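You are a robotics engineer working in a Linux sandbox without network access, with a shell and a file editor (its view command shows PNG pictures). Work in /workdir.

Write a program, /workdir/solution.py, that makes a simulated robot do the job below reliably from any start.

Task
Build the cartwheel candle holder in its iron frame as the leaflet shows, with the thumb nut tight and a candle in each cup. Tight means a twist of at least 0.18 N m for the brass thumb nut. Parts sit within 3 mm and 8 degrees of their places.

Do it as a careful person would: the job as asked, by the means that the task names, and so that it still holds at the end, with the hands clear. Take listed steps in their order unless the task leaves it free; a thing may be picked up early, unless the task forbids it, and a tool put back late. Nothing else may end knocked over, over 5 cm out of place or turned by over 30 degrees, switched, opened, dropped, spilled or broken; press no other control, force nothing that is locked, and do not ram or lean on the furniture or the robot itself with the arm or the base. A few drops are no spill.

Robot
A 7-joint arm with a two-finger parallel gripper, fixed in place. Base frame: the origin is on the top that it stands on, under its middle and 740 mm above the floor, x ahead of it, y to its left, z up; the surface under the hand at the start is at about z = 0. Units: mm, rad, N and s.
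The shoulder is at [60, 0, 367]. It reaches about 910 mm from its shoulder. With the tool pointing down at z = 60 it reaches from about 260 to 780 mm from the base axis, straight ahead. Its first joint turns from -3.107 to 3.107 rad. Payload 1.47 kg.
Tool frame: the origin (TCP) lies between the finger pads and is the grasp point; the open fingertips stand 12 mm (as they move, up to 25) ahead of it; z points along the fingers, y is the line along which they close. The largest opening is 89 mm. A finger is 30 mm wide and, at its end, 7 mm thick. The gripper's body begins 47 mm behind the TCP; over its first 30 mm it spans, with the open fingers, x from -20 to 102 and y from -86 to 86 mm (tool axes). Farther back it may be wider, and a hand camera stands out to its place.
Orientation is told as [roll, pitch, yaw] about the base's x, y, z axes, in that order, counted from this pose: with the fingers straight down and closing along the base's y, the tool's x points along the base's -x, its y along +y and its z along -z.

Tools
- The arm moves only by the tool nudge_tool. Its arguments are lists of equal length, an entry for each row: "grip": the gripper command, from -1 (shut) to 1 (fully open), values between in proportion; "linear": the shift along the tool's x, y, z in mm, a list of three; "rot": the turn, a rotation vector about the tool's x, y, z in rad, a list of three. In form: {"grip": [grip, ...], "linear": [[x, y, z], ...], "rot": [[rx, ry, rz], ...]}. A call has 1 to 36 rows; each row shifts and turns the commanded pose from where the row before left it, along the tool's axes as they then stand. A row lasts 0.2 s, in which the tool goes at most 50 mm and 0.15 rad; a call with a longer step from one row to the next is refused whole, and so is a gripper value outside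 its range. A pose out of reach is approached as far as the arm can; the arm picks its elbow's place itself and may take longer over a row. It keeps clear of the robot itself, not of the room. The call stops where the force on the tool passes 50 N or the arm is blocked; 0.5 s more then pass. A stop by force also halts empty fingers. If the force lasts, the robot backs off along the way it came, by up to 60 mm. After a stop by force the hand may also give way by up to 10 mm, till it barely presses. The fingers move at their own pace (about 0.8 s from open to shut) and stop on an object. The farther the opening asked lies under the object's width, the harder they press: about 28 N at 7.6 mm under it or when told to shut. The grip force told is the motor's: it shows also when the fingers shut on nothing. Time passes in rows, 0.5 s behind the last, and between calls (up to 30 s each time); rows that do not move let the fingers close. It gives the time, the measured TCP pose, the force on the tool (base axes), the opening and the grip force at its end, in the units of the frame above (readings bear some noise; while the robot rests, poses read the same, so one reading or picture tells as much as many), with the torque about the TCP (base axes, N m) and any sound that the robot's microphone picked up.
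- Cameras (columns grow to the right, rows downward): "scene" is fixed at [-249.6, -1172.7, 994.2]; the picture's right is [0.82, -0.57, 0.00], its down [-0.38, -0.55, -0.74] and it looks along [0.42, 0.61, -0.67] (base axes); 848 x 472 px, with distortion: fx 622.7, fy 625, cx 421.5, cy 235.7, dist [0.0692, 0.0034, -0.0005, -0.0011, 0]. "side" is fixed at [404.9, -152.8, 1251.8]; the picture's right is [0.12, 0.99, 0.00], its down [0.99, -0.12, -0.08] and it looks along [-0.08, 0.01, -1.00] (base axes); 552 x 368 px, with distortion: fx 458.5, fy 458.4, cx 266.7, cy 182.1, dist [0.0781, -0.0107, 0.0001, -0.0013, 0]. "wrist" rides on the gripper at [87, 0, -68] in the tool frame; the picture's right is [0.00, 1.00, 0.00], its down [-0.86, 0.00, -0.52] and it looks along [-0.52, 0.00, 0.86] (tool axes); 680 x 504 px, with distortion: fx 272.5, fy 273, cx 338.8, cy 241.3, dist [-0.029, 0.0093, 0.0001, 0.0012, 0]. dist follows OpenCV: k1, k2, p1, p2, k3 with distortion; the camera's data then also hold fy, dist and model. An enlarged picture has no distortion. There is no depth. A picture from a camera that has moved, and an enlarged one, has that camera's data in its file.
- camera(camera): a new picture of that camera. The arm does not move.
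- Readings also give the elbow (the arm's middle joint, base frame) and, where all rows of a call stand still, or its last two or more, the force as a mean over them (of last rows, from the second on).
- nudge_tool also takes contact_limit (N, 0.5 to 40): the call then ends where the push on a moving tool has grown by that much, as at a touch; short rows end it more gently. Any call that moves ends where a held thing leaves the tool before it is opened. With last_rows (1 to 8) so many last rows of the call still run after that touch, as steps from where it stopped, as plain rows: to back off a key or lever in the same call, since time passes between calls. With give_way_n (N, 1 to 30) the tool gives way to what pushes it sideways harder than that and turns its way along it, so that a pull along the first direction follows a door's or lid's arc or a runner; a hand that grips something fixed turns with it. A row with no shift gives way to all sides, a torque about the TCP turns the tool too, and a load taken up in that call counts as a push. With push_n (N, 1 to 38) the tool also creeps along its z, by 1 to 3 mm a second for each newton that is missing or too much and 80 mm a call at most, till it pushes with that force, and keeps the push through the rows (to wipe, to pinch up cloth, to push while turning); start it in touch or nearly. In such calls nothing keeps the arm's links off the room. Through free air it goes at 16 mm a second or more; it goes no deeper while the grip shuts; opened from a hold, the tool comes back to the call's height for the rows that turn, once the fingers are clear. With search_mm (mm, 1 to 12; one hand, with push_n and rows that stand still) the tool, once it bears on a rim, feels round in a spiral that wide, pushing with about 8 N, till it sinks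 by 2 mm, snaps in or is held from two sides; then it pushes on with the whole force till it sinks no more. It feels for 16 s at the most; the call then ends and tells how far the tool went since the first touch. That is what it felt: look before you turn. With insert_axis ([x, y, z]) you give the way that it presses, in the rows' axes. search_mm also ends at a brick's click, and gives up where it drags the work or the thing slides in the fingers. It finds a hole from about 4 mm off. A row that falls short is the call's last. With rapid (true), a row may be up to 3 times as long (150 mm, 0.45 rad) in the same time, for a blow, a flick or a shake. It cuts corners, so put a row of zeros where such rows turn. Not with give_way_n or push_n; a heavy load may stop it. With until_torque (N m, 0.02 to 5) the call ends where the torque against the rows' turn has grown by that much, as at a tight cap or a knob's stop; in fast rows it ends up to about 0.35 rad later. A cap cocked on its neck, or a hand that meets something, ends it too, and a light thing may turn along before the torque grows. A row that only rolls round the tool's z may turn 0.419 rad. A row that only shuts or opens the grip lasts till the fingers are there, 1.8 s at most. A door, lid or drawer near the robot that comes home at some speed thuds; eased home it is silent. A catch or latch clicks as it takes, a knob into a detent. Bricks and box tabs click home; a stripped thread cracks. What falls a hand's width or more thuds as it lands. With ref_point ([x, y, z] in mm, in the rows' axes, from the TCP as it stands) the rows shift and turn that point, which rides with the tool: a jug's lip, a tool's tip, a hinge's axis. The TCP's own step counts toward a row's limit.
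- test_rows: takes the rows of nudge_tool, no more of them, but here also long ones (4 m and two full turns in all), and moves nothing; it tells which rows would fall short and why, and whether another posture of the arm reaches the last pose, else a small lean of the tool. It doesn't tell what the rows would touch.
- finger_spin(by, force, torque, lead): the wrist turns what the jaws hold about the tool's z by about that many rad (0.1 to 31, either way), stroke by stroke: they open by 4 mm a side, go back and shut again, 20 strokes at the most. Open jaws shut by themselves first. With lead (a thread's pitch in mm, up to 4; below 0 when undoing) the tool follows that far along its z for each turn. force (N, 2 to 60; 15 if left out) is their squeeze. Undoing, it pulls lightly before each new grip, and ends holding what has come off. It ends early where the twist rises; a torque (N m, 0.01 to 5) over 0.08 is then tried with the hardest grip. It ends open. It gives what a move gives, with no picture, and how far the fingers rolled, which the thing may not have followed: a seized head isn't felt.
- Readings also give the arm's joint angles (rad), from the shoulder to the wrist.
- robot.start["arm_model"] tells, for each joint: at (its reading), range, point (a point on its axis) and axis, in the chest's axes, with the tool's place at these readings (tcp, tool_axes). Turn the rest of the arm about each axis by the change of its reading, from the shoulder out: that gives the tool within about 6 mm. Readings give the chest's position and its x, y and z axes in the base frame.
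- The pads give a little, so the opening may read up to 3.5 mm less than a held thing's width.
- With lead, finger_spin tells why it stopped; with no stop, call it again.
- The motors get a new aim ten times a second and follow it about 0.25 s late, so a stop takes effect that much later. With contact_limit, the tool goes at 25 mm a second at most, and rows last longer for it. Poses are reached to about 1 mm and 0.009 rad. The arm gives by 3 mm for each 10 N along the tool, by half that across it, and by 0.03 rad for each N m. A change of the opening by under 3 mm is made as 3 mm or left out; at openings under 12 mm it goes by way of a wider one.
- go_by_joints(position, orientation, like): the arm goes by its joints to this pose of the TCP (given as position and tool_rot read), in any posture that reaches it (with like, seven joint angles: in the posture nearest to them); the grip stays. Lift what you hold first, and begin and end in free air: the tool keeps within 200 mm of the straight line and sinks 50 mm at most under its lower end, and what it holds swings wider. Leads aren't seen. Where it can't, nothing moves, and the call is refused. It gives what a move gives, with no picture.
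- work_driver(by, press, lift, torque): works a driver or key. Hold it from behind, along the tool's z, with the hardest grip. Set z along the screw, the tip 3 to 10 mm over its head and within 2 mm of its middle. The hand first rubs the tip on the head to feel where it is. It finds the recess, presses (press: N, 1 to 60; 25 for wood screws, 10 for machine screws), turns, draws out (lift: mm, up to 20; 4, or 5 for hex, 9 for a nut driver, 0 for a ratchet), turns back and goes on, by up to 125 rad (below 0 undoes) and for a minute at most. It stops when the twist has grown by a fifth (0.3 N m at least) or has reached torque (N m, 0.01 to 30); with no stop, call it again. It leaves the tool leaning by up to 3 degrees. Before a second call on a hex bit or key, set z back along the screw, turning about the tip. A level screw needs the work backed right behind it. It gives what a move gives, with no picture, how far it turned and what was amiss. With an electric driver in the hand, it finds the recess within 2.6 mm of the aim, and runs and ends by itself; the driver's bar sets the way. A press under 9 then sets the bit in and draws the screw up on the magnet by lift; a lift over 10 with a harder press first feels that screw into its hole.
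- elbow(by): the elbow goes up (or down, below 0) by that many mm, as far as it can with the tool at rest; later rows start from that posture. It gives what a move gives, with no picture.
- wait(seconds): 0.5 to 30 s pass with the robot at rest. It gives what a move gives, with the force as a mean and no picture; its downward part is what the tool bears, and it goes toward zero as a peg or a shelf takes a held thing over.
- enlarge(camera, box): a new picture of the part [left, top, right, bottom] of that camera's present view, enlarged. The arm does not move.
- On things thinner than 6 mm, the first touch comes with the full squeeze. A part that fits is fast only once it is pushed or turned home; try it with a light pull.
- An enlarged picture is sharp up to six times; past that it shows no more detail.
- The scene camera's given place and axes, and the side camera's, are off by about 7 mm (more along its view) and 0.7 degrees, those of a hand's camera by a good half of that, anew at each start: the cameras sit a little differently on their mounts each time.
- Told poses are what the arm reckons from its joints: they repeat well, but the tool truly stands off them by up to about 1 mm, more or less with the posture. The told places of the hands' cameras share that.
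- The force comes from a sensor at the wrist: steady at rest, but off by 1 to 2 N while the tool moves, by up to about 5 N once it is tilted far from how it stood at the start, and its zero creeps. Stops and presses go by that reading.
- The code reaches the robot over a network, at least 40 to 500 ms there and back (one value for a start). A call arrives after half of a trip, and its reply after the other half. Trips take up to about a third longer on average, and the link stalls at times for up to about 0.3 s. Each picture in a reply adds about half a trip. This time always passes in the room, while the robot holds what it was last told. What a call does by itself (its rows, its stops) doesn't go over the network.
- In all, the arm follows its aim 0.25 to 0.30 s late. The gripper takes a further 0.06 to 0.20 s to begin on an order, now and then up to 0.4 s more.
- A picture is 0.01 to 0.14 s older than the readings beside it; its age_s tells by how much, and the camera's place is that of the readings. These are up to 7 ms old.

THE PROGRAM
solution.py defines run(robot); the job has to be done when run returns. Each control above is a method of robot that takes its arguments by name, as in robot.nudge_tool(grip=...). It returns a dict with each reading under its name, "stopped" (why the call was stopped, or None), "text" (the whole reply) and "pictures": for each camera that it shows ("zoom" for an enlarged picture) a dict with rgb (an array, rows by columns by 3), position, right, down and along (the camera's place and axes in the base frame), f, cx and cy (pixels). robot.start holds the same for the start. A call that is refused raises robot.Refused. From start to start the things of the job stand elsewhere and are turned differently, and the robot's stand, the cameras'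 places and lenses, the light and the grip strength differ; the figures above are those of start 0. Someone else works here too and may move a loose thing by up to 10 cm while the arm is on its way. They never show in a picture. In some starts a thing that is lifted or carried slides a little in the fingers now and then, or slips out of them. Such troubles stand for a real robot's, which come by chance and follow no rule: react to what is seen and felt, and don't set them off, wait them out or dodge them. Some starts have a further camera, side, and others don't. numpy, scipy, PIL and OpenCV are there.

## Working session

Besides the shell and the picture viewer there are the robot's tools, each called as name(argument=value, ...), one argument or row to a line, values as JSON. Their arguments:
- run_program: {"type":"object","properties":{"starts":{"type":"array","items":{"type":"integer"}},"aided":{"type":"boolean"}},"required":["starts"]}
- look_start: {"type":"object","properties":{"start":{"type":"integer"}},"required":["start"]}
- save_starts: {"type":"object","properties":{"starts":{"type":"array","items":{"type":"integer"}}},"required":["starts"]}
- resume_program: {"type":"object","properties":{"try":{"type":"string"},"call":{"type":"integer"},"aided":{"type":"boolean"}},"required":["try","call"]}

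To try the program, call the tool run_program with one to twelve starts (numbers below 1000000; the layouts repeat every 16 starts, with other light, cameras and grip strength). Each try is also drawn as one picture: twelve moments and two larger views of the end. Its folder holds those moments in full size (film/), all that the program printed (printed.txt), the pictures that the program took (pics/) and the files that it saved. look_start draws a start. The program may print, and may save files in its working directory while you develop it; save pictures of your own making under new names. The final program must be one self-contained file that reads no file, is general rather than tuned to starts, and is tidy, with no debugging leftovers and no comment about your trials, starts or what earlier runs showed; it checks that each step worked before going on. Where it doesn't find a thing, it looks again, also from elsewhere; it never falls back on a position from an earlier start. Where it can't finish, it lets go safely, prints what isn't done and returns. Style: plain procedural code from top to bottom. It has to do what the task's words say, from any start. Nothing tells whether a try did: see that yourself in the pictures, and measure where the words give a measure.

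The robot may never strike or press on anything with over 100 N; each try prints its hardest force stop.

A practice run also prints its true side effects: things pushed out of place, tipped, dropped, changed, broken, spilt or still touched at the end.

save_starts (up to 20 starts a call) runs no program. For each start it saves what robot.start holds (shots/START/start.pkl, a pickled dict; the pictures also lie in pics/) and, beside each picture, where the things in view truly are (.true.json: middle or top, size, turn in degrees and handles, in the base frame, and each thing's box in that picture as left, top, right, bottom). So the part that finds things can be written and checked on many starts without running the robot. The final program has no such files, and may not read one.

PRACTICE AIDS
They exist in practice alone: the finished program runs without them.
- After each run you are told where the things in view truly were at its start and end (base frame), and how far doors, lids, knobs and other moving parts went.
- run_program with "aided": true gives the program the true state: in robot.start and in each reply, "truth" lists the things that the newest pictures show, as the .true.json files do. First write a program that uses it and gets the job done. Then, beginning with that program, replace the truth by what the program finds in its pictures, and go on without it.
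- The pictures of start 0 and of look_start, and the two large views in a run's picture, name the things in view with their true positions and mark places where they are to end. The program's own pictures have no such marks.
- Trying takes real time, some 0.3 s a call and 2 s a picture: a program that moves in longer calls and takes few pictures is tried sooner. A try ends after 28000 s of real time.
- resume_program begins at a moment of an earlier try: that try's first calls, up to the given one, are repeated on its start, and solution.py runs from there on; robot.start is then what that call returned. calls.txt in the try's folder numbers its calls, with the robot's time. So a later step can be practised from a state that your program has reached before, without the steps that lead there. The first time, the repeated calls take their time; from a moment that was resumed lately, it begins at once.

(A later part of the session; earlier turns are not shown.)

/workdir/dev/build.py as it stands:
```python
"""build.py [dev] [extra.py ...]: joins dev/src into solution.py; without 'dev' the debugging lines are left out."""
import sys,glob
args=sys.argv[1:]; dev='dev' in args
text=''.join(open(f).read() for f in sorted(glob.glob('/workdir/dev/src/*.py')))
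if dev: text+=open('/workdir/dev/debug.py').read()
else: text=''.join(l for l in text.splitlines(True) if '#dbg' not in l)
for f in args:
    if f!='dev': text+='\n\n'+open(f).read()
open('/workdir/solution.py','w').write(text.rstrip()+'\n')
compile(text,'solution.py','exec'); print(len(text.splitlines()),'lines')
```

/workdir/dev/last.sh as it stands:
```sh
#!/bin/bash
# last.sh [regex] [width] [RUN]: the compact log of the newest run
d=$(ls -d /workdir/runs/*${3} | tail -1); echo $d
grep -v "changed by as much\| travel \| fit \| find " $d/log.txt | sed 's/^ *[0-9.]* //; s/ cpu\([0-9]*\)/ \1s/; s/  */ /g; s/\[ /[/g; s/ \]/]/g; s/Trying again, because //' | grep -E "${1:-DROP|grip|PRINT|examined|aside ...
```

```bash
cd /workdir && cat dev/src/e_plan.py
```

```text
# ---------------------------------------------------------------- planning free ways

def map_obstacles(ignored=None):
    """Collects points on everything that the arm has to avoid."""
    clouds = [apply(thing.pose, thing.shape.cloud) for thing in S.things if thing is not ignored]
    S.cloud = np.vstack(clouds)
    S.tree = cKDTree(S.cloud)
    tall = [points[points[:, 2] > 60][::3] for points in clouds]
    S.mast, S.tall = tall[0][radius_of(tall[0]) > 70], np.vstack([tall[0][:0], *tall[1:]])


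def lowest(T, gap):
    """The height of the hand's lowest corner."""
    boxes = hand_boxes(gap) + np.repeat([[0] * 6, [-3, 3] * 3], [4, 12], 0)
    return T[2, 3] + np.minimum(boxes[:, ::2] @ np.diag(T[2, :3]), boxes[:, 1::2] @ np.diag(T[2, :3])).sum(1).min()


def room(T, gap, load=None):
    """How far (mm, up to 30) the hand and its load, given as points, stay from the table and the obstacles."""
    boxes = hand_boxes(gap)
    middles, halves = (boxes[:, 1::2] + boxes[:, ::2]) / 2, (boxes[:, 1::2] - boxes[:, ::2]) / 2
    halves[4:] += 3
    points = apply(inverse(T), S.cloud)
    points = points[(np.abs(points - [25, 0, -135]) < [115, 115, 190]).all(1)]
    points = np.ascontiguousarray(points.T, np.float32)
    free = min((np.abs(points - middle[:, None]) - half[:, None]).max(0).min(initial=30) for middle, half in zip(middles, halves))
    free = min(free, lowest(T, gap))
    if load is not None:
        load = apply(T, load)
        free = min(free, S.tree.query(load, distance_upper_bound=33)[0].min() - 2.5, load[:, 2].min())
    return free


def arm_room(q, points):
    T, joints, _ = forward(q)
    spine = np.vstack([np.linspace(a, b, 7) for a, b in zip(joints[[1, 3, 5]], [*joints[[3, 5]], apply(T, -230 * Z)])])
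    return distance.cdist(spine, points).min(initial=1e3) - 70


def reach(T):
    """A posture for the tool pose in which the arm is clear of everything, or None."""
    for swing in (0, 0.7, -0.7, 1.4, -1.4):
        q = posture(T, swing=swing)
        if q is not None and min(arm_room(q, S.mast), arm_room(q, S.tall)) > 0:
            return q
        if q is None and radius_of(T[:, 3]) > 450:
            return None
    return None


def way_up(T, q, height, gap, load):
    """The corners of a way from T up to the height, if need be after a step aside; None if there is none."""
    for side in [(0, 0), *arc(35, n=8), *arc(80, n=8)] if height > T[2, 3] else []:
        corner = shift(*side) @ T
        top = shift(z=height - T[2, 3]) @ corner
        if room(top, gap, load) > 12 and posture(top, q) is not None:
            if all(room(P, gap, load) > 0.5 for P in between(T, corner, 15, 1) + between(corner, top, 20, 1)):
                return [corner, top]
    return None if height > T[2, 3] else [T]


def to_polar(T):
    """A pose as its azimuth round the shoulder, its radius, its height, its lean (two values) and its turn."""
    azimuth = azimuth_of(T[:, 3])
    local = turn(-azimuth * Z) @ T
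    lean = np.cross(local[:3, 2], Z)
    lean = unit(lean) * np.arccos(np.clip(-local[2, 2], -1, 1))
    return np.array([azimuth, radius_of(T[:, 3]), T[2, 3], *lean[:2], heading(turn(-lean) @ local)])


def from_polar(polar):
    azimuth, radius, z, *lean, spin = polar
    return flat(*S.shoulder[:2], z, azimuth) @ shift(radius) @ turn([*lean, 0]) @ turn((spin + PI) * Z) @ DOWN


def high_pose(azimuth, spin=0.0):
    return from_polar([azimuth, 450, 500, 0, 0, spin])


def sweep(first, last):
    """Poses from one polar pose to another, close enough for a row each."""
    steps = norm((last - first) / [36 / max(first[1], last[1]), 36, 36, 0.13, 0.13, 0.13])
    return [from_polar(polar) for polar in np.linspace(first, last, 2 + int(steps))[1:]]


def is_free(poses, q, gap, load, margin):
    """Whether the arm, starting in the posture q, can follow the poses with this much room. It avoids its mast itself."""
    if any(room(T, gap, load) < margin for T in poses[::-1]):
        return False
    for T in poses:
        q = posture(T, q)
        if q is None or arm_room(q, S.tall) < -5:
            return False
    return True


def route(goal, q, gap, load):
    """The lowest free way from the present pose to the goal with the posture q, as poses; None if there is none."""
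    direct = between(S.aim, goal, 15, 0.14)
    if len(direct) < 9 and is_free(direct, S.joints, gap, load, min(8, room(S.aim, gap, load) - 1, room(goal, gap, load) - 1)):
        return [goal]
    for height in (0, 85, 100, 120, 145, 190, 250, 320, 400):
        out = way_up(S.aim, S.joints, height, gap, load)
        back = out and way_up(goal, q, height, gap, load)
        if not back:
            continue
        first, last = to_polar(out[-1]), to_polar(back[-1])
        last[5] += 2 * PI * np.rint((first[5] - last[5] + S.joints[6] - q[6]) / (2 * PI))
        for mix in [(0.5, 0.5, 0.5), *product((0, 1), repeat=3)][:-1]:
            for least in (0, 330):
                via = first + (last - first) * np.repeat(mix, [1, 4, 1])
                via[1] = max(via[1], least)
                poses = sweep(first, via) + sweep(via, last)
                if is_free(poses, S.joints, gap, load, 12):
                    return out + out[-1:] + poses + back[::-1] + [goal]
    return None


def load_points():
    """Points on the held part, in the tool frame; None if the hand is empty."""
    return S.load and apply(S.held, S.load.shape.cloud[::1 + len(S.load.shape.cloud) // 700])


def way_to(goal):
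    map_obstacles(S.load)
    q = reach(goal)
    return q is not None and route(goal, q, max(S.gap, S.opening), load_points())


def travel(goal):
    """Brings the tool to the goal, round whatever is in the way."""
    way = way_to(goal)
    if not way:
        raise Trouble("there is no free way")
    stopped = follow([P for A, B in zip([S.aim] + way, way) for P in between(A, B, 20 if S.load else 40, 0.14)] + [goal])
    debug_travel(goal, reach(goal), way, stopped)  #dbg
    if stopped:
        raise Trouble(f"the arm was stopped on its way: {stopped}")
    if not arrived(goal, 3):
        move(goal)
    if not arrived(goal, 4.5):
        S.aim = S.tool
        raise Trouble("the arm did not get where it should")


def gets_to(goal):
    try:
        travel(goal)
    except Trouble:
        return False
    return True


def rise(most):
    """Takes the hand straight up, by as much of this as there is room for."""
    map_obstacles(S.load)
    poses = [shift(z=up) @ S.aim for up in np.linspace(0, max(0, most), 2 + int(max(0, most) / 10))]
    rooms = np.minimum([room(T, S.gap, load_points()) for T in poses], 10)
    blocked = np.flatnonzero(np.diff(rooms) < -3)
    move(poses[blocked[0] if len(blocked) else -1], 10 if most < 60 else 30)


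def is_twisted():
    return abs(S.joints[2]) > 1.25 or abs(S.joints[4]) > 1.8


def unwind():
    """Lifts the hand well above everything and gives the arm its usual posture."""
    azimuth = np.clip(azimuth_of(S.aim[:, 3]), -1, 1)
    if not any(gets_to(high_pose(azimuth, spin)) for spin in (0, 1.5, -1.5, PI)):
        rise(480 - S.aim[2, 3])
    if S.tool[2, 3] > 330:
        straighten(azimuth)


# ---------------------------------------------------------------- choosing grips and seats

# For each kind of part: its width between the fingers, how low on it they may reach and how far they may lean, how deep
# it sits in its seat, the tilts at which it may be put down, and the belts (height, width) by which it can be turned over.
PARTS = dict(rim=Record(width=29, low=14.5, lean=0.7, depth=22, tilts=[0], belts=[]),
             hub=Record(width=56, low=8, lean=1.2, depth=51, tilts=[0, PI / 2], belts=[(13, 56)]),
             spoke=Record(width=15, low=-5.5, lean=0.6, depth=15, tilts=[0], belts=[]),
             washer=Record(width=22, low=4.5, lean=0.5, depth=25, tilts=[0, 1.2, 1.4], belts=[(1.5, 56)]),
             nut=Record(width=28, low=3.5, lean=0.8, depth=12, tilts=[0, 0.87, PI / 2], belts=[(12, 28)]),
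             cup=Record(width=28, low=18, lean=1.2, depth=12, tilts=[0, 0.68, 2], belts=[(15.6, 48), (5, 8)]),
             candle=Record(width=22, low=52, lean=1.2, depth=20, tilts=[0, PI / 2], belts=[(50, 22)]))
TIGHT = 0.18                                # N m that the nut has to take
HOVER = 7                                   # mm between a part and its seat before it goes in


def make_seats():
    """The seats, each with its pose on the thing that bears it and its height over the table."""
    def seats(kind, supports, *poses):
        return [Record(kind=kind, support=support, offset=pose, height=support.height + pose[2, 3], part=None)
                for support in supports for pose in poses]
    frame = [Record(part=things_of("frame")[0], height=0)]
    rims = seats("rim", frame, *[turn(k * 2 * PI / 3 * Z) @ shift(0.4, 0, 13) for k in range(3)])
    cups = seats("cup", rims, shift(126, 0, 14))
    S.seats = (rims + seats("hub", frame, flat(0, 0, 13, PI / 6))
               + seats("spoke", rims, *[turn(angle * Z) @ shift(70, 0, 19) for angle in (-PI / 6, PI / 6)])
               + seats("washer", frame, shift(z=39)) + seats("nut", frame, shift(z=52))
               + cups + seats("candle", cups, shift(z=16)))


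def seat_pose(seat):
    return seat.support.part.pose @ seat.offset


def ranked(options, price):
    """Yields the options by their cost, with their price added; a price of None rules an option out."""
    queue = sorted((option.cost + S.whim * S.dice.random(), n, False) for n, option in enumerate(options))
    while queue:
        cost, n, priced = heapq.heappop(queue)
        extra = None if priced else price(options[n])
        if priced:
            options[n].cost = cost
            yield options[n]
        elif extra is not None:
            heapq.heappush(queue, (cost + extra, n, True))


def effort(T, width, play, way):
    """What it costs to grip or let go at the tool pose T, with this play for the fingers and this way out; None if it fails."""
    above = shift(*way) @ T
    if too_far(T) or room(T, width + play) < 0.5 or room(T, width) < 0.5 or room(above, width + play) < 0.5:
        return None
    low = reach(T)
    q = None if low is None else reach(above)
    if q is None or np.abs(q - low).max() > 0.8:
        return None
    strain = 0.7 * abs(q[2]) + 1.5 * ramp(low[3], 1.0, 0.68) + 0.3 * ramp(q[3], 2.9, 3.1) + 0.1 * abs(q[6]) + ramp(abs(q[6]), 2.3, 2.95)
    return strain + 2 * ramp(room(shift(*4 * unit(way)) @ T, width + play), 5, 0)


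def holds(part):
    """The poses on the part, each with its cost and width, at which the fingers may pinch it."""
    sizes, found = PARTS[part.kind], []
    toppled = part.tumbled and part.pose[2, 2] < 0.95
    if toppled and part.kind == "nut":
        found += [(8, shift(z=11) @ turn(side * X), 22) for side in (-PI / 2, PI / 2)]
    else:
        found += [(2 * abs(lean), shift(z=sizes.low + 10 * np.cos(lean) + 15.5 * abs(np.sin(lean))) @ turn(lean * Y), sizes.width)
                  for lean in np.arange(-sizes.lean, sizes.lean + 0.01, 0.1)]
    return found + [(1 + 2 * rank + 2 * abs(lean), shift(z=height) @ turn(lean * Y), width)
                    for rank, (height, width) in enumerate(sizes.belts) for lean in np.linspace(-3, 3, 31) if toppled]


def grips(part):
    """The ways to grip the part: the tool's pose and its way out, the width, the open fingers' play and how it is then held.

    A far spoke may be taken askew: the fingers turn it as they close. A lean that takes the camera low spoils its view."""
    options = []
    turns = [(abs(x) / 2, turn(a * Z) @ shift(x), 0)
             for a in np.linspace(0, PI, 3 if part.kind == "hub" else 12, endpoint=False) for x in (0, -8, 8)]
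    places = dict(rim=[(3 * abs(a), turn(a * Z) @ flat(125.5, 0, 0, PI / 2), 0) for a in np.linspace(-0.6, 0.6, 9)],
                  spoke=[(abs(x) / 25 + 5 * abs(skew), shift(x), skew)
                         for x in (0, -14, 14, -26, 26) for skew in (0, -0.4, 0.4, -0.8, 0.8)])
    for (cost, place, skew), flip, (extra, hold, width) in product(places.get(part.kind, turns), (0, PI), holds(part)):
        gripped = part.pose @ place @ turn(skew * Z) @ inverse(place)
        T = gripped @ place @ turn(flip * Z) @ hold @ DOWN @ shift(z=10 - fingertip(width))
        up, slant = max(0, 1.5 - lowest(T, width)), np.arccos(np.clip(-T[2, 2], -1, 1))
        if slant < (1.1 if part.tumbled else 0.9) and up < 12 and up * np.cos(slant) < 7.5:
            T, awkward = shift(z=up) @ T, cost + extra + 2 * slant + 8 * abs(T[2, 1]) + 4 * max(0, -T[2, 0])
            options += [Record(cost=awkward + tight + oblique, tool=T, way=way, width=width, play=play + 45 * abs(skew),
                               held=inverse(T) @ gripped)
                        for tight, play in ((0, 18), (1, 9)) for oblique, way in [(0, Z), (2, -T[:3, 2])][:1 + (slant > 0.25)]]
    return options


def choose_seat(part, held, width):
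    """The best free seat for the part, held like this, with the turn that it is given there; None if none will do."""
    sizes, period = PARTS[part.kind], S.kinds[part.kind].period or PI / 12
    if width != sizes.width or held[2, 2] > -0.6 or part.kind == "nut" and (held[2, 2] > -0.99 or abs(held[0, 3]) > 4):
        return None
    options = [Record(cost=radius_of(seat_pose(seat)[:, 3]) / 1000, seat=seat, spin=turn(angle * Z))
               for seat in S.seats if seat.kind == part.kind and seat.part is None and seat.support.part
               for angle in np.arange(0, 2 * PI - 0.01, period)]

    def price(option):
        return effort(seat_pose(option.seat) @ option.spin @ inverse(held), width, 8, (sizes.depth + HOVER) * Z)
    return next(ranked(options, price), None)


def on_table(part, pose, held, width):
    """The part in this attitude over the origin, as low as it and the hand can go, and how far it would then fall."""
    pose = shift(*-apply(pose, part.shape.middle)[:2], -apply(pose, part.shape.cloud)[:, 2].min()) @ pose
    drop = max(0, *[1.5 - lowest(pose @ inverse(held), width + play) for play in (0, 18)])
    return shift(z=drop) @ pose, drop


def choose_rest(part, held, width):
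    """The most upright pose in which the part, held like this, can be let go on the table, and its cost; or None."""
    along = inverse(held)[:3, 2]
    for rank, tilt in enumerate(PARTS[part.kind].tilts):
        pose, drop = on_table(part, turn(tilt * Y) @ turn(-np.arctan2(along[1], along[0]) * Z), held, width)
        if drop < 8 and abs((pose @ inverse(held))[2, 1]) < 0.4:
            return Record(cost=7 + 3 * rank + drop / 4, pose=pose)
    return None


def choose_spot(part, held, width):
    """A pose on the bare table, within easy reach, in which the held part can be put down; None if there is none."""
    rest, spots = choose_rest(part, held, width), S.bare[S.tree.query(level(S.bare, 10))[0] > 65]
    pose = rest.pose if rest else on_table(part, DOWN @ held, held, width)[0]
    costs = np.abs(radius_of(spots) - 450) / 50 + norm(spots - S.tool[:2, 3]) / 200
    options = [Record(cost=costs[n], pose=flat(*spots[n], 0, yaw) @ pose)
               for n in np.argsort(costs)[:400:8] for yaw in np.arange(0, 2 * PI, PI / 6)]

    def price(option):
        clearance = S.tree.query(apply(option.pose, part.shape.cloud[::20]))[0].min()
        placing = effort(option.pose @ inverse(held), width, 18, 45 * Z) if clearance > 25 else None
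        return placing and placing + 3 * ramp(clearance, 70, 25)
    best = islice(ranked(options, price), 0, 60, 5)
    return next((option for option in best if way_to(shift(z=25) @ option.pose @ inverse(held))), None)


def choose_grip(part, loyalty=0.0):
    """The best grip, if possible one that serves to seat the part. Loyalty favours the turn that the hand has now."""
    map_obstacles(part)
    options, sequels = grips(part), {}
    for option in options:
        option.cost += loyalty * norm(rotvec(inverse(S.aim) @ option.tool))

    def price(option):
        picking = effort(option.tool, option.width, option.play, 45 * option.way)
        if picking is None:
            return None
        key = (inverse(option.held)[slice(0, 3) if S.kinds[part.kind].period else 2].round(1) + 0.0).tobytes(), option.width
        if key not in sequels:
            sequels[key] = choose_seat(part, option.held, option.width) or choose_rest(part, option.held, option.width)
        return sequels[key] and picking + sequels[key].cost
    return next(ranked(options, price), None)


def choose_slide(frame):
    """A short slide of the frame over bare table that gets the cups' seats away from the robot's plate; None if none is needed."""
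    points = np.vstack([apply(thing.pose, thing.shape.cloud) for thing in S.things if thing is not frame and thing.seat is None])
    neighbours, middle = points[points[:, 2] < 65, :2], frame.pose[:2, 3]

    def gain(step):
        if step.any() and (norm(middle + step - S.frame_home) > 32 or norm(neighbours - middle - step).min() < 152):
            return -np.inf
        seats = apply(shift(*step) @ frame.pose, level(arc(126, n=3), 85))
        return min(48, distance.cdist(seats, things_of("stand")[0].shape.cloud).min()) - 0.1 * norm(step)
    best = max((step for length in (10, 15, 20, 25, 30) for step in arc(length, n=24)), key=gain)
    return shift(*best) if gain(best) > gain(0 * best) + 8 else None


def choose_part(name):
    """A loose part of this kind that the hand can get at, or else another loose part that is in the way of one; or None."""
    parts = sorted(loose(name), key=lambda part: (not part.tumbled, -radius_of(centre_of(part))))
    first = S.failures // 3 % len(parts)
    for part in parts[first:] + parts[:first]:
        if choose_grip(part):
            return part
    for part, other in product(parts, [other for kind in PARTS for other in loose(kind)]):
        if 0 < norm(centre_of(other) - centre_of(part)) < 200:
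            forget(other)
            helps = choose_grip(part)
            S.things.append(other)
            if helps and choose_grip(other):
                return other
    return None
```

```bash
cd /workdir && sed -n 1,340p dev/src/f_work.py
```

```text
# ---------------------------------------------------------------- looking round

def look_from(tool, point, margin):
    """A picture of the point and what is around it from this tool pose, or None if the hand cannot get there."""
    if is_twisted():
        unwind()
    return photograph(point, margin) if gets_to(tool) else None


def look_from_above(point, reach, yaws, slant=0.0):
    """A list with a picture of the point from the first of these sides that the hand can get to."""
    for yaw in yaws:
        view = look_from(pose_to_see(point, reach, yaw, slant), point, 0.55 * reach)
        if view:
            return [view]
    return []


def look_from_two_sides(point):
    sides = azimuth_of(point) + np.array([[1.2, 2, 0.4], [-1.2, -2, -0.4]])
    return [view for yaws in sides for view in look_from_above(point, 480, yaws, 0.1)]


def look_around(point, radius):
    """Three close pictures of the point, from sides that lie well apart and from which little hides it."""
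    marks = np.vstack([level(point[:2] + arc(min(radius, 30), n=8), z) for z in (12, 25, 45)])
    options, views = [], []
    for slant, yaw in product((-0.35, 0.1, 0.45, 0.75), np.arange(0, 2 * PI, PI / 6)):
        T = pose_to_see(point, 240 + radius, yaw, slant)
        eye, cramped = (T @ S.mount)[:3, 3], ramp(radius_of(apply(T, -247 * Z)), 300, 180)
        hidden = np.any([behind(thing.shape, thing.pose, eye, marks) for thing in S.things], 0).mean()
        options.append(Record(tool=T, side=unit(eye - point), apart=0.7, cost=2 * hidden + cramped + 0.3 * abs(slant - 0.3)))
    while options and len(views) < 3:
        options.sort(key=lambda option: option.apart - option.cost - 0.08 * norm(rotvec(inverse(S.aim) @ option.tool)))
        best = options.pop()
        view = look_from(best.tool, point, radius + 50)
        if view:
            views.append(view)
            for option in options:
                option.apart = min(option.apart, norm(option.side - best.side))
    return views


def survey(offset=0.0):
    """Pictures of the whole table, taken from well above everything."""
    views = []
    for azimuth in np.radians(np.arange(-85, 126, 30)) + offset:
        views += look_from_above(apply(flat(*S.shoulder[:2], 0, azimuth), 490 * X), 590, [azimuth + PI / 2, azimuth + 1])
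    return views


def look_at_frame():
    middle = things_of("frame")[0].pose[:3, 3] + 20 * Z
    sides = azimuth_of(middle) + np.array([2.2, 0.8, -0.8, -2.2])
    return [view for yaw in sides for view in look_from_above(middle, 340, [yaw, yaw + 0.3, yaw - 0.3], 0.2)]


def calibrate(frame, views):
    """The frame, seen from several sides, tells how the camera sits on the hand. Returns the share of its edges seen."""
    close = look_at_frame()
    fit(frame, close, [6, 6, 0, 0, 0, 0.03], mount_spread=[4, 4, 6, 0.007, 0.007, 0.007])
    fit(frame, close, [2, 2, 0, 0, 0, 0.01], mount_spread=[2, 2, 4, 0.005, 0.005, 0.005])
    return fit(frame, close + views, [1, 1, 0, 0, 0, 0.005], mount_spread=[2, 2, 2, 0.005, 0.005, 0.005])


def map_table(views):
    """Notes where the table is, keeping well away from its edges."""
    map_obstacles()
    cells = grid(S.shoulder, 640, 10)
    table = plan_view(views, [likeness("table", view.tones).astype(np.float32) for view in views], cells, 0)
    table[S.tree.query(np.dstack([cells, 10 + 0 * table]))[0] < 25] = 1
    S.bare = cells[cv2.blur(table, (15, 15)) > 0.9]


def learn_table():
    """Finds everything on the table, if need be in further rounds of pictures from other places."""
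    move(shift(z=max(0, 450 - S.aim[2, 3])) @ S.aim)
    straighten(0)
    for offset in (0, 0.25, -0.2):
        views = survey(offset)
        if missing("frame"):
            read_white(views)
            find("frame", views, S.shoulder, 880)
            if missing("frame"):
                continue
            frame, leaflet = things_of("frame")[0], find_leaflet(views)
            S.things.append(leaflet)
            share = calibrate(frame, views)
            debug_say("calibrated", share)  #dbg
            if share < 0.35:
                forget(frame)
                forget(leaflet)
                continue
            fit(leaflet, views, [6, 6, 0, 0, 0, 0.02])
            S.frame_home = frame.pose[:2, 3]
        for name in S.kinds:
            find(name, views, S.shoulder, 880)
        if not any(missing(name) for name in S.kinds):
            break
    if missing("frame"):
        raise Trouble("the iron frame is not to be seen")
    map_table(views)
    debug_things(views)  #dbg


def lose(thing, place):
    forget(thing)
    S.last_seen[thing.kind] = place


def review(views):
    """Brings the loose things in these views up to date. What has left its place is looked for nearby."""
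    for name in list(S.kinds)[1:]:
        for thing in loose(name):
            steep = [view for view in views if steepness(thing, view) > 0.6]
            seen = any(visible_share(thing, view) > 0.8 for view in steep)
            if seen and refit(thing, steep, 2.5) < (0.3 if thing.tumbled else 0.9 * least_score(name)):
                debug_say("gone", thing.kind, centre_of(thing), thing.score)  #dbg
                lose(thing, centre_of(thing))
                if not thing.tumbled:
                    find(name, views, S.last_seen[name], 180)


def examine(name, spot):
    """Looks closely, from three sides, at what may be a thing of this kind. Adds it, however it lies, if it is one."""
    views = look_around(spot, S.kinds[name].shape.radius)
    if len(views) < 2:
        return
    thing = make_out(name, views, spot)
    debug_say("examined", name, centre_of(thing), "axis", thing.pose[:3, 2], thing.score, thing.share)  #dbg
    if thing.score > 0.4 and thing.share > 0.4:
        S.things.append(thing)
        debug_fit("examined", thing, views)  #dbg
        for seat in S.seats:
            if seat.kind == name != "nut" and seat.part is None and sits_in(thing, seat, 2.5):
                take_seat(thing, seat)


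def search(name):
    """Looks for missing things of a kind: round where one was seen last, then all over the table."""
    spot = S.last_seen.get(name, S.shoulder) * [1, 1, 0]
    for near in (True, False) if name in S.last_seen else (False,):
        views = look_from_two_sides(spot) if near else survey(S.dice.uniform(-0.25, 0.25))
        if not views:
            continue
        review(views)
        masks = [blind(view, make_thing(name, None)) for view in views]
        for pose in candidates(name, views, masks, *((spot, 330) if near else (S.shoulder, 880)))[:3]:
            if missing(name):
                examine(name, apply(pose, S.kinds[name].shape.middle))
        if not missing(name):
            return


# ---------------------------------------------------------------- picking up

def outline_of(thing):
    return apply(thing.pose, thing.shape.cloud[::20])


def hover_over(part, height, loyalty):
    """Brings the open hand over the part and returns the grip that it is set for."""
    grip = choose_grip(part, loyalty)
    if grip is None:
        raise Trouble(f"the hand cannot get at the {part.kind}")
    debug_say("grip", part.kind, centre_of(part), "cost", grip.cost, "play", grip.play, to_polar(grip.tool)[3:])  #dbg
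    S.opening = min(88.8, grip.width + grip.play)
    poses = [shift(*out * grip.way) @ grip.tool for out in np.linspace(height, 45, 4)]
    travel(next((T for T in poses if room(T, S.opening) > 0.5 and reach(T) is not None), poses[-1]))
    return grip


def pick(part):
    """Looks at the part twice on the way down, grips it and lifts it clear. Returns False if the stud holds it back."""
    hover_over(part, 105, 0)
    views = [photograph(centre_of(part), 170)]
    debug_fit("far0", part, views)  #dbg
    review(views)
    if not any(part is thing for thing in S.things):
        raise Trouble(f"the {part.kind} is no longer where it was")
    debug_fit("far", part, views)  #dbg
    grip, planned = hover_over(part, 45, 1.0), part.pose
    views.append(photograph(outline_of(part), 12))
    refit(part, views[1:], 2)
    if part.seat is None and merit(part) < (0.12 if part.tumbled else 0.3):
        debug_say("near", part.score, part.share)  #dbg
        lose(part, centre_of(part))
        raise Trouble(f"the {part.kind} is no longer where it was")
    if part.kind == "cup" and not part.tumbled:
        forget(part)
        rival = settle("cup", part.pose, views)
        refit(part, views, 1)
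        debug_say("rival", rival.score, rival.share, rival.pose[:3, 2], "is", part.score, part.share, part.pose[:3, 2])  #dbg
        if rival.pose[:3, 2] @ part.pose[:3, 2] < 0.95 and merit(rival) > merit(part):
            S.things.append(rival)
            raise Trouble("the cup lies otherwise than it seemed")
        S.things.append(part)
        refit(part, views[1:], 1)
    debug_fit("near", part, views[1:])  #dbg
    tool = part.pose @ inverse(planned) @ grip.tool
    move(shift(*40 * grip.way) @ tool)
    if move(tool, 5, contact_limit=7) and S.tool[2, 3] > tool[2, 3] + 2:
        raise Trouble(f"the hand met something on its way down to the {part.kind}")
    if part.seat:
        part.seat.part, part.seat = None, None
    held = inverse(S.tool) @ tool @ grip.held
    held[1, 3] = grip.held[1, 3]
    set_opening(max(0, grip.width - 10))
    debug_say("gap", S.gap, "off", (S.tool - tool)[:3, 3], "share", part.share)  #dbg
    if not -4.5 < S.gap - grip.width < 3:
        lose(part, centre_of(part))
        raise Trouble(f"the fingers did not close well on the {part.kind}")
    S.load, S.held, S.width = part, held, grip.width
    lift = 30 if part.kind == "candle" else np.clip(part.pose[2, 3] + 15, 20, 55)
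    if not move(shift(*lift * grip.way) @ S.aim, 5, contact_limit=12):
        return True
    if part.kind == "nut" and holding() and norm((part.pose - things_of("frame")[0].pose)[:2, 3]) < 4:
        return False
    S.load = None
    lose(part, centre_of(part))
    raise Trouble(f"the {part.kind} did not come up with the hand")


def holding():
    return S.load is not None and S.gap > S.width - 6.5


def look_at_load(views):
    """Finds how the part sits between the fingers."""
    part = S.load
    part.pose, tries = views[0].tool @ S.held, []
    pinch = views[0].tool @ shift(z=fingertip(S.gap) - 10)
    for doubt in (2, 5):
        fit(part, views, [doubt, 0.4, doubt, 0.006, doubt / 40, 0.006], about=pinch)
        tries.append((fit(part, views, [0.6, 0.3, 0.6, 0.006, 0.015, 0.006], about=pinch), part.pose))
        if tries[-1][0] > 0.55:
            break
    share, part.pose = max(tries, key=lambda tried: tried[0])
    debug_held(views, pinch, share)  #dbg
    S.held = inverse(views[0].tool) @ part.pose
    return share


# ---------------------------------------------------------------- putting in

def levelled(pose, z):
    return flat(*pose[:2, 3], z, heading(pose))


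def place_frame(pose, before):
    """Sets the frame at this pose, and with it the parts that were seated in it at the pose before."""
    things_of("frame")[0].pose = pose
    for seat in S.seats:
        if seat.part:
            seat.part.pose = pose @ levelled(inverse(before) @ seat.part.pose, seat.height)


def locate_frame(views, doubt=1.5):
    """Finds the frame's exact place anew and returns the share of its edges that are seen."""
    frame = things_of("frame")[0]
    place_frame(levelled(frame.pose, 0), frame.pose)
    before, riders = frame.pose, [thing for thing in S.things if thing.seat and thing.kind in ("rim", "hub")]
    poses = [rider.pose for rider in riders]
    share = fit(frame, views, [doubt, doubt, 0.6, 0.002, 0.002, doubt / 250], riders=riders)
    for rider, pose in zip(riders, poses):
        rider.pose = pose
    place_frame(frame.pose, before)
    debug_say("frame", share, (frame.pose - before)[:3, 3], 1000 * rotvec(frame.pose @ inverse(before)))  #dbg
    return share


def find_frame_again():
    """Looks at the frame from above and tries all places round the one where it stood."""
    frame, tries = things_of("frame")[0], []
    before = frame.pose
    views = look_from_two_sides(before[:3, 3])
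    for cell in sorted(grid(before[:2, 3], 105, 35).reshape(-1, 2), key=lambda cell: norm(cell - before[:2, 3])):
        place_frame(flat(*cell, 0, heading(before)), frame.pose)
        tries.append(([locate_frame(views, doubt) for doubt in (15, 5, 1.5)][-1], frame.pose))
        if tries[-1][0] > 0.55:
            break
    share, pose = max(tries, key=lambda tried: tried[0])
    place_frame(pose if share > 0.4 else before, frame.pose)
    S.frame_astray = False


def make_room(height):
    """Where the robot's plate is in the way, takes the frame by its middle, from this height up, and slides it off a little."""
    frame = things_of("frame")[0]
    slide = choose_slide(frame)
    if slide is None:
        return
    map_obstacles()
    options = [Record(cost=0, tool=flat(*frame.pose[:2, 3], height + fingertip(32), yaw) @ DOWN) for yaw in np.arange(0, 2 * PI, PI / 6)]
    grip = next(ranked(options, lambda option: effort(option.tool, 32, 14, 45 * Z)), None)
    debug_say("slide", slide[:2, 3], grip and grip.cost)  #dbg
    S.opening = 46
    if grip is None or not gets_to(shift(z=45) @ grip.tool):
        return
    if not move(grip.tool, 5, contact_limit=7):
        set_opening(0)
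        before = S.tool
        move(slide @ S.aim, 3, contact_limit=20)
        debug_say("slid", (S.tool - before)[:3, 3], S.gap, S.force)  #dbg
        place_frame(shift(*(S.tool - before)[:2, 3]) @ frame.pose, frame.pose)
    S.width = S.gap
    let_go(18, 65)
    find_frame_again()


def place_in(seat, pose):
    """The pose that a part has in this seat, turned as near to the given pose as the seat allows."""
    place, period = levelled(seat_pose(seat), seat.height), S.kinds[seat.kind].period
    angle = heading(inverse(place) @ pose)
    return place @ turn((angle - (wrap(angle, period) if period else 0)) * Z)


def aim_at(seat):
    """Looks at the held part and its seat, and returns the tool pose that has it seated."""
    part = S.load
    part.pose = S.tool @ S.held
    goal = Record(shape=part.shape, pose=seat_pose(seat))
    views = [photograph(centre_of(part), 400)]
    if part.kind != "rim":
        views.append(photograph(np.vstack([outline_of(part), outline_of(goal)]), 10))
    if look_at_load(views[::-1]) < 0.3:
        raise Trouble(f"the {part.kind} is not between the fingers as it was")
    S.frame_astray = locate_frame(views) < 0.35
    if S.frame_astray:
        raise Trouble("the frame is no longer where it was")
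    support = seat.support.part
    if support.seat:
        before = support.pose  #dbg
        fit(support, views, [0.5, 0.5, 0.3, 0.003, 0.003, 0.004 * bool(S.kinds[support.kind].period)])
        debug_say("support", (support.pose - before)[:3, 3], 1000 * rotvec(support.pose @ inverse(before)))  #dbg
    debug_fit("hover", part, views)  #dbg
    return place_in(seat, part.pose) @ inverse(S.held)


def push_home(goal):
```

```bash
cd /workdir && sed -n 341,700p dev/src/f_work.py
```

```text
    """Lowers the held part into its seat. Where it catches, it is tried a little aside and at last felt in."""
    for aside in [(0, 0), *arc(1.0, n=4)]:
        aim = goal @ S.held @ shift(*aside) @ inverse(S.held)
        if any(aside):
            move(shift(z=S.tool[2, 3] + 4 - aim[2, 3]) @ aim)
        move(shift(z=-2) @ aim, 2, contact_limit=4)
        debug_say("down", aside, (S.tool - goal)[:3, 3], S.force)  #dbg
        if S.tool[2, 3] < goal[2, 3] + 3 or not holding():
            break
    else:
        move(shift(z=S.tool[2, 3] + 1 - goal[2, 3]) @ goal)
        follow([S.aim] * 3, push_n=8, search_mm=3, insert_axis=(-S.tool[2, :3]).tolist())
        S.aim = S.tool
        debug_say("felt", (S.tool - goal)[:3, 3], S.force)  #dbg
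    if S.tool[2, 3] > goal[2, 3] + 5 or not holding():
        return False
    move(shift(z=-5) @ S.aim, 1.5, contact_limit=8)
    debug_offset(goal)  #dbg
    seated = goal @ S.held
    S.load.pose = S.tool @ S.held
    look_at_load([photograph(outline_of(S.load), 10)])
    debug_say("rest", (S.load.pose - seated)[:3, 3], 1000 * rotvec(S.load.pose @ inverse(seated)))  #dbg
    return (centre_of(S.load) - apply(seated, S.load.shape.middle))[2] < 3.5


def start_nut(goal):
    """Sets the nut on the stud and turns it till a light pull shows that the thread has caught."""
    debug_state("screw")  #dbg
    for aside in [(0, 0), *arc(1.2, n=4)]:
        move(shift(*aside, 16) @ goal)
        move(shift(*aside, 6) @ goal, 1.5, contact_limit=3)
        debug_say("down", aside, (S.tool - goal)[:3, 3], S.force)  #dbg
        if not holding():
            return False
        roll(1.2)
        if move(shift(z=5) @ S.aim, 1, contact_limit=4):
            return True
    return False


def grip_for_strokes():
    """The tool pose on the held nut from which the wrist has room for a stroke."""
    x, y, _ = (S.tool @ S.held)[:3, 3]
    return flat(x, y, 57 + fingertip(S.gap), heading(S.tool @ DOWN) + S.joints[6] + 1.7) @ DOWN


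def grip_anew(start, about):
    """Lets go of the nut, rolls by about this angle to the start of a stroke and grips. Returns the twist read while idle."""
    set_opening(38)
    roll(about - wrap(heading(inverse(start) @ S.aim) + about))
    move(start)
    idle = S.twist
    set_opening(0)
    return idle


def tighten_nut():
    """Turns the nut down in strokes and returns the twist that it took at the end, with the hand at rest."""
    start, twist = grip_for_strokes(), 0
    for stroke in range(24):
        idle = grip_anew(start, -2)
        if not holding():
            break
        if roll(3.4, until_torque=0.17):
            for _ in range(14):
                roll(0.06)
                twist = max(twist, S.twist - idle)
                debug_say("twist", stroke, S.twist - idle, (S.tool - start)[:3, 3], S.force)  #dbg
                if twist > TIGHT + 0.05:
                    break
        if twist > TIGHT + 0.015:
            break
    return twist


def let_go(play, height):
    """Opens the fingers and draws the hand up."""
    S.load = None
    set_opening(min(88.8, S.width + play))
    move(shift(z=15) @ S.aim, 8)
    move(shift(z=height - 15) @ S.aim, 25)


def sits_in(part, seat, slack):
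    goal = place_in(seat, part.pose)
    off, tilt = centre_of(part) - apply(goal, part.shape.middle), norm(rotvec(inverse(goal) @ part.pose))
    return norm(off * [1, 1, 0.75]) < slack and tilt < 0.1


def is_seated(part, seat, views):
    """Fits the part to the views and tells whether it is in the seat."""
    share = fit(part, views, [1.5, 1.5, 1.2, 0.03, 0.03, 0.02 * bool(S.kinds[part.kind].period)])
    goal = place_in(seat, part.pose)  #dbg
    debug_say("seated?", share, presence(part, views), centre_of(part) - apply(goal, part.shape.middle), norm(rotvec(inverse(goal) @ part.pose)))  #dbg
    debug_fit("seated", part, views)  #dbg
    return share > 0.4 and sits_in(part, seat, 3)


def take_seat(part, seat):
    part.seat, seat.part = seat, part
    part.pose = halfway(place_in(seat, part.pose), part.pose)


def put_in(choice):
    """Carries the held part to the chosen seat and puts it in."""
    part, seat = S.load, choice.seat
    lift = shift(z=PARTS[part.kind].depth + HOVER)
    travel(lift @ seat_pose(seat) @ choice.spin @ inverse(S.held))
    for _ in range(4):
        if not holding():
            raise Trouble(f"the {part.kind} slipped out of the fingers")
        goal = aim_at(seat)
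        astray = norm((lift @ goal - S.aim)[:3, 3]) + 100 * norm(rotvec(inverse(goal) @ S.aim))
        move(lift @ goal)
        debug_say("astray", astray, "left", (S.tool - lift @ goal)[:3, 3], 1000 * rotvec(S.tool @ inverse(goal)))  #dbg
        if astray > 8:
            continue
        if start_nut(goal) if part.kind == "nut" else push_home(goal):
            break
        move(lift @ goal, 8)
    else:
        raise Trouble(f"the {part.kind} does not go into its seat")


def leave_in(seat):
    """Tightens the held part if it is the nut, lets go of it and checks that it sits in the seat."""
    part = S.load
    part.pose = place_in(seat, S.tool @ S.held)
    twist = tighten_nut() if part.kind == "nut" else 0
    let_go(9, 65)
    views = [photograph(outline_of(part), 40)]
    locate_frame(views)
    seated = is_seated(part, seat, views)
    if part.kind == "nut":
        print(f"The nut took a twist of {twist:.2f} N m.")
        seated = twist > TIGHT and (seated or part.pose[2, 3] < seat.height + 4)
    if not seated:
        lose(part, centre_of(part))
        raise Trouble(f"the {part.kind} does not sit right")
    take_seat(part, seat)


def put_aside():
    """Puts the held part down on the table, where it can be gripped better. If it may tip, it is looked for anew."""
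    part = S.load
    map_obstacles(part)
    spot = choose_spot(part, S.held, S.width)
    if spot is None:
        raise Trouble(f"there is no room to put the {part.kind} down")
    debug_say("aside", part.kind, spot.pose[:3, 3], "axis", spot.pose[:3, 2], "slant", np.arccos(-(spot.pose @ inverse(S.held))[2, 2].clip(-1, 1)))  #dbg
    travel(shift(z=25) @ spot.pose @ inverse(S.held))
    move(shift(z=-30) @ S.aim, 2, contact_limit=3)
    part.pose = spot.pose
    let_go(18, 65)
    if part.tumbled:
        lose(part, centre_of(part))


def undo_nut():
    """Turns the nut up in strokes till a light pull takes it off the stud."""
    start = grip_for_strokes() @ turn(3.4 * Z)
    for _ in range(24):
        grip_anew(start, 2)
        roll(-3.4)
        if holding() and not move(shift(z=25) @ S.aim, 1.5, contact_limit=5):
            return
    let_go(9, 65)
    raise Trouble("the nut does not come off")


def dig_out(part):
    """Takes the wheel apart again, as far as need be, to get at a part that has fallen between its spokes."""
    spokes = sorted(things_of("spoke"), key=lambda spoke: norm(centre_of(spoke) - centre_of(part)))
    if norm((centre_of(part) - things_of("frame")[0].pose[:3, 3])[:2]) > 140:
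        raise Trouble(f"the hand cannot get at the {part.kind}")
    for other in things_of("nut") + things_of("washer") + spokes[:3]:
        if other.seat and not choose_grip(part):
            other.tumbled = False
            if not pick(other):
                undo_nut()
            put_aside()
    pick(part)
    put_aside()


# ---------------------------------------------------------------- the job

def is_locked(seat):
    """Whether a later part lies on the one in this seat."""
    above = dict(rim="spoke", hub="spoke", spoke="washer", washer="nut").get(seat.kind)
    return any(other.part and (other.kind == above or other.support is seat) for other in S.seats)


def inspect():
    """Looks the wheel over. A seat whose part has left it counts as empty again."""
    views = look_around(things_of("frame")[0].pose[:3, 3] + 40 * Z, 160)
    if len(views) < 2 or locate_frame(views) < 0.35:
        S.frame_astray = len(views) > 1
        return
    for seat in S.seats[::-1]:
        part = seat.part
        if part is None or part.kind == "nut" or is_locked(seat) or max(visible_share(part, view) for view in views) < 0.35:
            continue
        pose, there = part.pose, presence(part, views) > 0.45
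        if is_seated(part, seat, views):
            take_seat(part, seat)
            continue
        part.pose, seat.part = pose, None
        lose(part, centre_of(part))
        if there:
            examine(part.kind, centre_of(part))
        if there and missing(part.kind):
            S.things.append(part)
            seat.part = part
    S.troubled = False


def next_step(name):
    """Brings one part of this kind a step nearer to its seat."""
    fresh = S.load is None
    if S.failures % 4 == 3 or fresh and (S.failures > 1 or is_twisted()):
        unwind()
    if S.frame_astray:
        find_frame_again()
    if fresh and name in ("rim", "cup"):
        make_room(45 if name == "rim" else 57)
    if fresh and missing(name):
        search(name)
        if missing(name) and not loose(name):
            S.failures += 3
            raise Trouble(f"a {name} is not to be seen")
    if fresh and loose(name):
        part = choose_part(name)
        if part is None:
            dig_out(loose(name)[0])
        elif not pick(part):
            leave_in(next(seat for seat in S.seats if seat.kind == "nut"))
    if S.load is None:
        return
    map_obstacles(S.load)
    choice = S.load.kind == name and (fresh or S.failures % 2 == 0) and choose_seat(S.load, S.held, S.width)
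    if choice:
        put_in(choice)
        leave_in(choice.seat)
    else:
        put_aside()


def recover():
    """Gets the hand clear after a step that did not work."""
    S.troubled = True
    if holding():
        S.load.tumbled = True
    elif S.load is not None:
        lose(S.load, S.tool[:3, 3])
        S.load = None
    if S.load is None and S.gap > S.opening + 2:
        set_opening(min(88.8, S.gap + 10))
    rise(min(50, 110 - S.aim[2, 3]))


def empty_seats():
    return [seat.kind for seat in S.seats if seat.part is None]


def build():
    """Fills the seats in the leaflet's order. The more often a step fails, the more freely it chooses its ways.

    The wheel is looked over at the end and, if there was trouble, before the washer locks the spokes in."""
    for _ in range(100):
        empty = empty_seats()
        if not empty or S.failures > 14:
            return
        debug_state(empty[0])  #dbg
        S.whim = 0.4 * max(0, S.failures - 1)
        try:
            next_step(empty[0])
        except (Trouble, S.robot.Refused) as trouble:
            print(f"Trying again, because {trouble}.")
            recover()
        left = empty_seats()
        S.failures = 0 if len(left) < len(empty) else S.failures + 1
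        doubtful = S.troubled and (S.failures % 5 == 4 or not S.failures and left[:1] == ["washer"])
        if S.load is None and (doubtful or not left):
            inspect()


def stop_safely():
    """Puts down whatever the hand still holds and takes the hand up."""
    try:
        if holding():
            put_aside()
    except Trouble:
        move(shift(z=-S.aim[2, 3]) @ S.aim, 5, contact_limit=3)
        let_go(18, 65)
    S.load = None
    if S.aim[2, 3] < 250:
        unwind()


def run(robot):
    S.robot, S.dice, S.load, S.last_seen = robot, np.random.default_rng(0), None, {}
    S.whim, S.failures, S.troubled, S.frame_astray = 0, 0, False, False
    note(robot.start)
    S.aim, S.opening = S.tool, 88.8
    read_arm_model()
    read_camera_model()
    read_kit()
    try:
        learn_table()
    except Trouble as trouble:
        print(f"Nothing is built, because {trouble}.")
        return
    make_seats()
    build()
    stop_safely()
    left = empty_seats()
    if left:
        print("Not done:", ", ".join(f"{left.count(name)} x {name}" for name in PARTS if name in left), "still to be fitted.")
    else:
        print("The candle holder is built, with the nut tight and a candle in each cup.")
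```

```bash
cd /workdir && python3 dev/build.py dev && python3 -c "import ast;ast.parse(open('solution.py').read())" && wc -l solution.py
```

```text
2013 lines
2013 solution.py
```

run_program(
  starts=[56,58],
)

```text
start 56: the program ran to its end; ended at 1207 s after 554 calls; force stops 0; side effects: none; picture: runs/039_start56/film.png
truly, at the start (base frame, mm): iron wheel frame middle [290.0, 148.0, 32.0], turned 45.0 degrees; curved rim piece middle [133.0, 282.0, 13.0], turned 136.0 degrees; brass candle cup middle [388.0, -26.0, 18.0], turned -12.0 degrees; beeswax candle middle [511.0, 80.0, 56.0], turned -43.0 degrees; curved rim piece middle [84.0, 340.0, 13.0], turned 135.0 degrees; brass candle cup middle [521.0, -26.0, 28.0], turned -43.0 degrees; beeswax candle middle [569.0, 25.0, 56.0], turned -43.0 degrees; curved rim piece middle [21.0, 416.0, 13.0], turned 132.0 degrees; brass candle cup middle [289.0, -116.0, 18.0], turned -41.0 degrees; beeswax candle middle [628.0, -30.0, 56.0], turned -43.0 degrees; slotted wheel hub middle [-5.0, 667.0, 13.0], turned 123.0 degrees; wheel spoke middle [550.0, -299.0, 8.0], turned -169.0 degrees; wheel spoke middle [402.0, -140.0, 8.0], turned 80.0 degrees; wheel spoke middle [621.0, -204.0, 8.0], turned -100.0 degrees; wheel spoke middle [645.0, 172.0, 8.0], turned -15.0 degrees; wheel spoke middle [378.0, -280.0, 8.0], turned -176.0 degrees
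truly, at the end (base frame, mm): iron wheel frame middle [302.0, 145.0, 32.0], turned 45.0 degrees; curved rim piece middle [206.0, 171.0, 26.0], turned 165.0 degrees; brass candle cup middle [393.0, 234.0, 45.0], turned -13.0 degrees; beeswax candle middle [180.0, 179.0, 94.0], turned 29.0 degrees; curved rim piece middle [327.0, 48.0, 26.0], turned -75.0 degrees; brass candle cup middle [334.0, 22.0, 45.0], turned -46.0 degrees; beeswax candle middle [394.0, 234.0, 94.0], turned -15.0 degrees; curved rim piece middle [374.0, 215.0, 26.0], turned 44.0 degrees; brass candle cup middle [180.0, 179.0, 45.0], turned 17.0 degrees; beeswax candle middle [334.0, 22.0, 94.0], turned -46.0 degrees; slotted wheel hub middle [302.0, 145.0, 26.0], turned 45.0 degrees; wheel spoke middle [252.0, 195.0, 32.0], turned -45.0 degrees; wheel spoke middle [235.0, 127.0, 32.0], turned -166.0 degrees; wheel spoke middle [351.0, 95.0, 32.0], turned -46.0 degrees; wheel spoke middle [321.0, 212.0, 32.0], turned 74.0 degrees; wheel spoke middle [283.0, 77.0, 32.0], turned -106.0 degrees
Trying again, because the arm was stopped on its way: stopped in row 5: the held thing left the tool; the commanded pose is now the measured one.
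The nut took a twist of 0.33 N m.
The candle holder is built, with the nut tight and a candle in each cup.

start 58: the program ran to its end; ended at 1226 s after 552 calls; force stops 0; side effects: none; picture: runs/039_start58/film.png
truly, at the start (base frame, mm): iron wheel frame middle [283.0, 126.0, 32.0], turned 39.0 degrees; curved rim piece middle [132.0, 292.0, 13.0], turned 135.0 degrees; brass candle cup middle [738.0, 123.0, 18.0], turned 100.0 degrees; beeswax candle middle [541.0, 67.0, 56.0], turned -45.0 degrees; curved rim piece middle [84.0, 340.0, 13.0], turned 135.0 degrees; brass candle cup middle [794.0, -2.0, 18.0], turned 41.0 degrees; beeswax candle middle [598.0, 11.0, 56.0], turned -45.0 degrees; curved rim piece middle [36.0, 388.0, 13.0], turned 135.0 degrees; brass candle cup middle [605.0, -95.0, 28.0], turned -45.0 degrees; beeswax candle middle [654.0, -46.0, 56.0], turned -45.0 degrees; slotted wheel hub middle [-200.0, 408.0, 13.0], turned 92.0 degrees; wheel spoke middle [449.0, -110.0, 8.0], turned 35.0 degrees; wheel spoke middle [648.0, -231.0, 8.0], turned -89.0 degrees; wheel spoke middle [402.0, -40.0, 8.0], turned -127.0 degrees; wheel spoke middle [284.0, -181.0, 8.0], turned -40.0 degrees; wheel spoke middle [525.0, -155.0, 8.0], turned 169.0 degrees
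truly, at the end (base frame, mm): iron wheel frame middle [303.0, 122.0, 32.0], turned 39.0 degrees; curved rim piece middle [210.0, 159.0, 26.0], turned 159.0 degrees; brass candle cup middle [323.0, -3.0, 45.0], turned 80.0 degrees; beeswax candle middle [184.0, 168.0, 94.0], turned 40.0 degrees; curved rim piece middle [319.0, 24.0, 26.0], turned -81.0 degrees; brass candle cup middle [401.0, 204.0, 45.0], turned 67.0 degrees; beeswax candle middle [401.0, 204.0, 94.0], turned -22.0 degrees; curved rim piece middle [380.0, 186.0, 26.0], turned 40.0 degrees; brass candle cup middle [184.0, 168.0, 45.0], turned 158.0 degrees; beeswax candle middle [324.0, -3.0, 94.0], turned -51.0 degrees; slotted wheel hub middle [303.0, 123.0, 26.0], turned -21.0 degrees; wheel spoke middle [258.0, 178.0, 32.0], turned 129.0 degrees; wheel spoke middle [372.0, 134.0, 32.0], turned 10.0 degrees; wheel spoke middle [278.0, 57.0, 32.0], turned -111.0 degrees; wheel spoke middle [234.0, 112.0, 32.0], turned 9.0 degrees; wheel spoke middle [347.0, 68.0, 32.0], turned 129.0 degrees
Trying again, because the rim is no longer where it was.
The nut took a twist of 0.26 N m.
The candle holder is built, with the nut tight and a candle in each cup.
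```

```bash
cd /workdir && for r in 039_start56 039_start58; do echo == $r; dev/last.sh "calibrated|Trying|slid|felt|twist|gone|examined" 170 $r | grep -v " try " | head -30; done
```

```text
== 039_start56
/workdir/runs/039_start56
c28 p12 14s calibrated 0.71
c28 p12 41s slide [20. 0.] 0.07
c32 p12 42s slid [0.5 0.1 -0.4] 7.2 [-0.3 -0.2 0.2]
c58 p19 48s slide [20. 0.] 0.07
c62 p19 48s slid [1. -0.7 -1.3] 7.2 [3.2 -0.6 -0.3]
c89 p26 53s slide [20. 0.] 0.08
c93 p26 53s slid [14. -0.3 -2.4] 7.2 [-7. 0.4 -0.1]
c139 p40 76s examined hub [1.66 665.15 13.] axis [0. 0. 1.] 0.81 0.64
c409 p95 135s twist 11 0.33 [-2.47 -1.46 -0.95] [0.3 0.1 0.3]
c413 p96 136s PRINT The nut took a twist of 0.33 N m.
c413 p96 136s slide [15. 0.] 0.05
c417 p96 136s slid [4.9 0.3 -0.2] 27.6 [8.3 -3.3 0.3]
== 039_start58
/workdir/runs/039_start58
c28 p12 15s calibrated 0.64
c28 p12 39s slide [20. 0.] 0.16
c32 p12 40s slid [0.7 -0.5 -1.2] 7.6 [0.3 1.4 -0.2]
c44 p16 43s slide [25. 0.] 0.16
c48 p16 44s slid [25.2 -0.7 -2.3] 7.6 [-0.1 0. -5.9]
c66 p23 57s examined rim [-44.53 368.14 13.] axis [0. 0. 1.] 0.81 0.8
c194 p54 95s felt [-0.78 0.31 0.16] [-0.2 0.4 1.4]
c223 p60 100s felt [-2.82 1.7 -0.98] [7.7 -0.4 8.9]
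c425 p95 179s twist 10 0.26 [-0.26 0.44 -0.22] [-0.6 0.3 1.4]
c429 p96 179s PRINT The nut took a twist of 0.26 N m.
```

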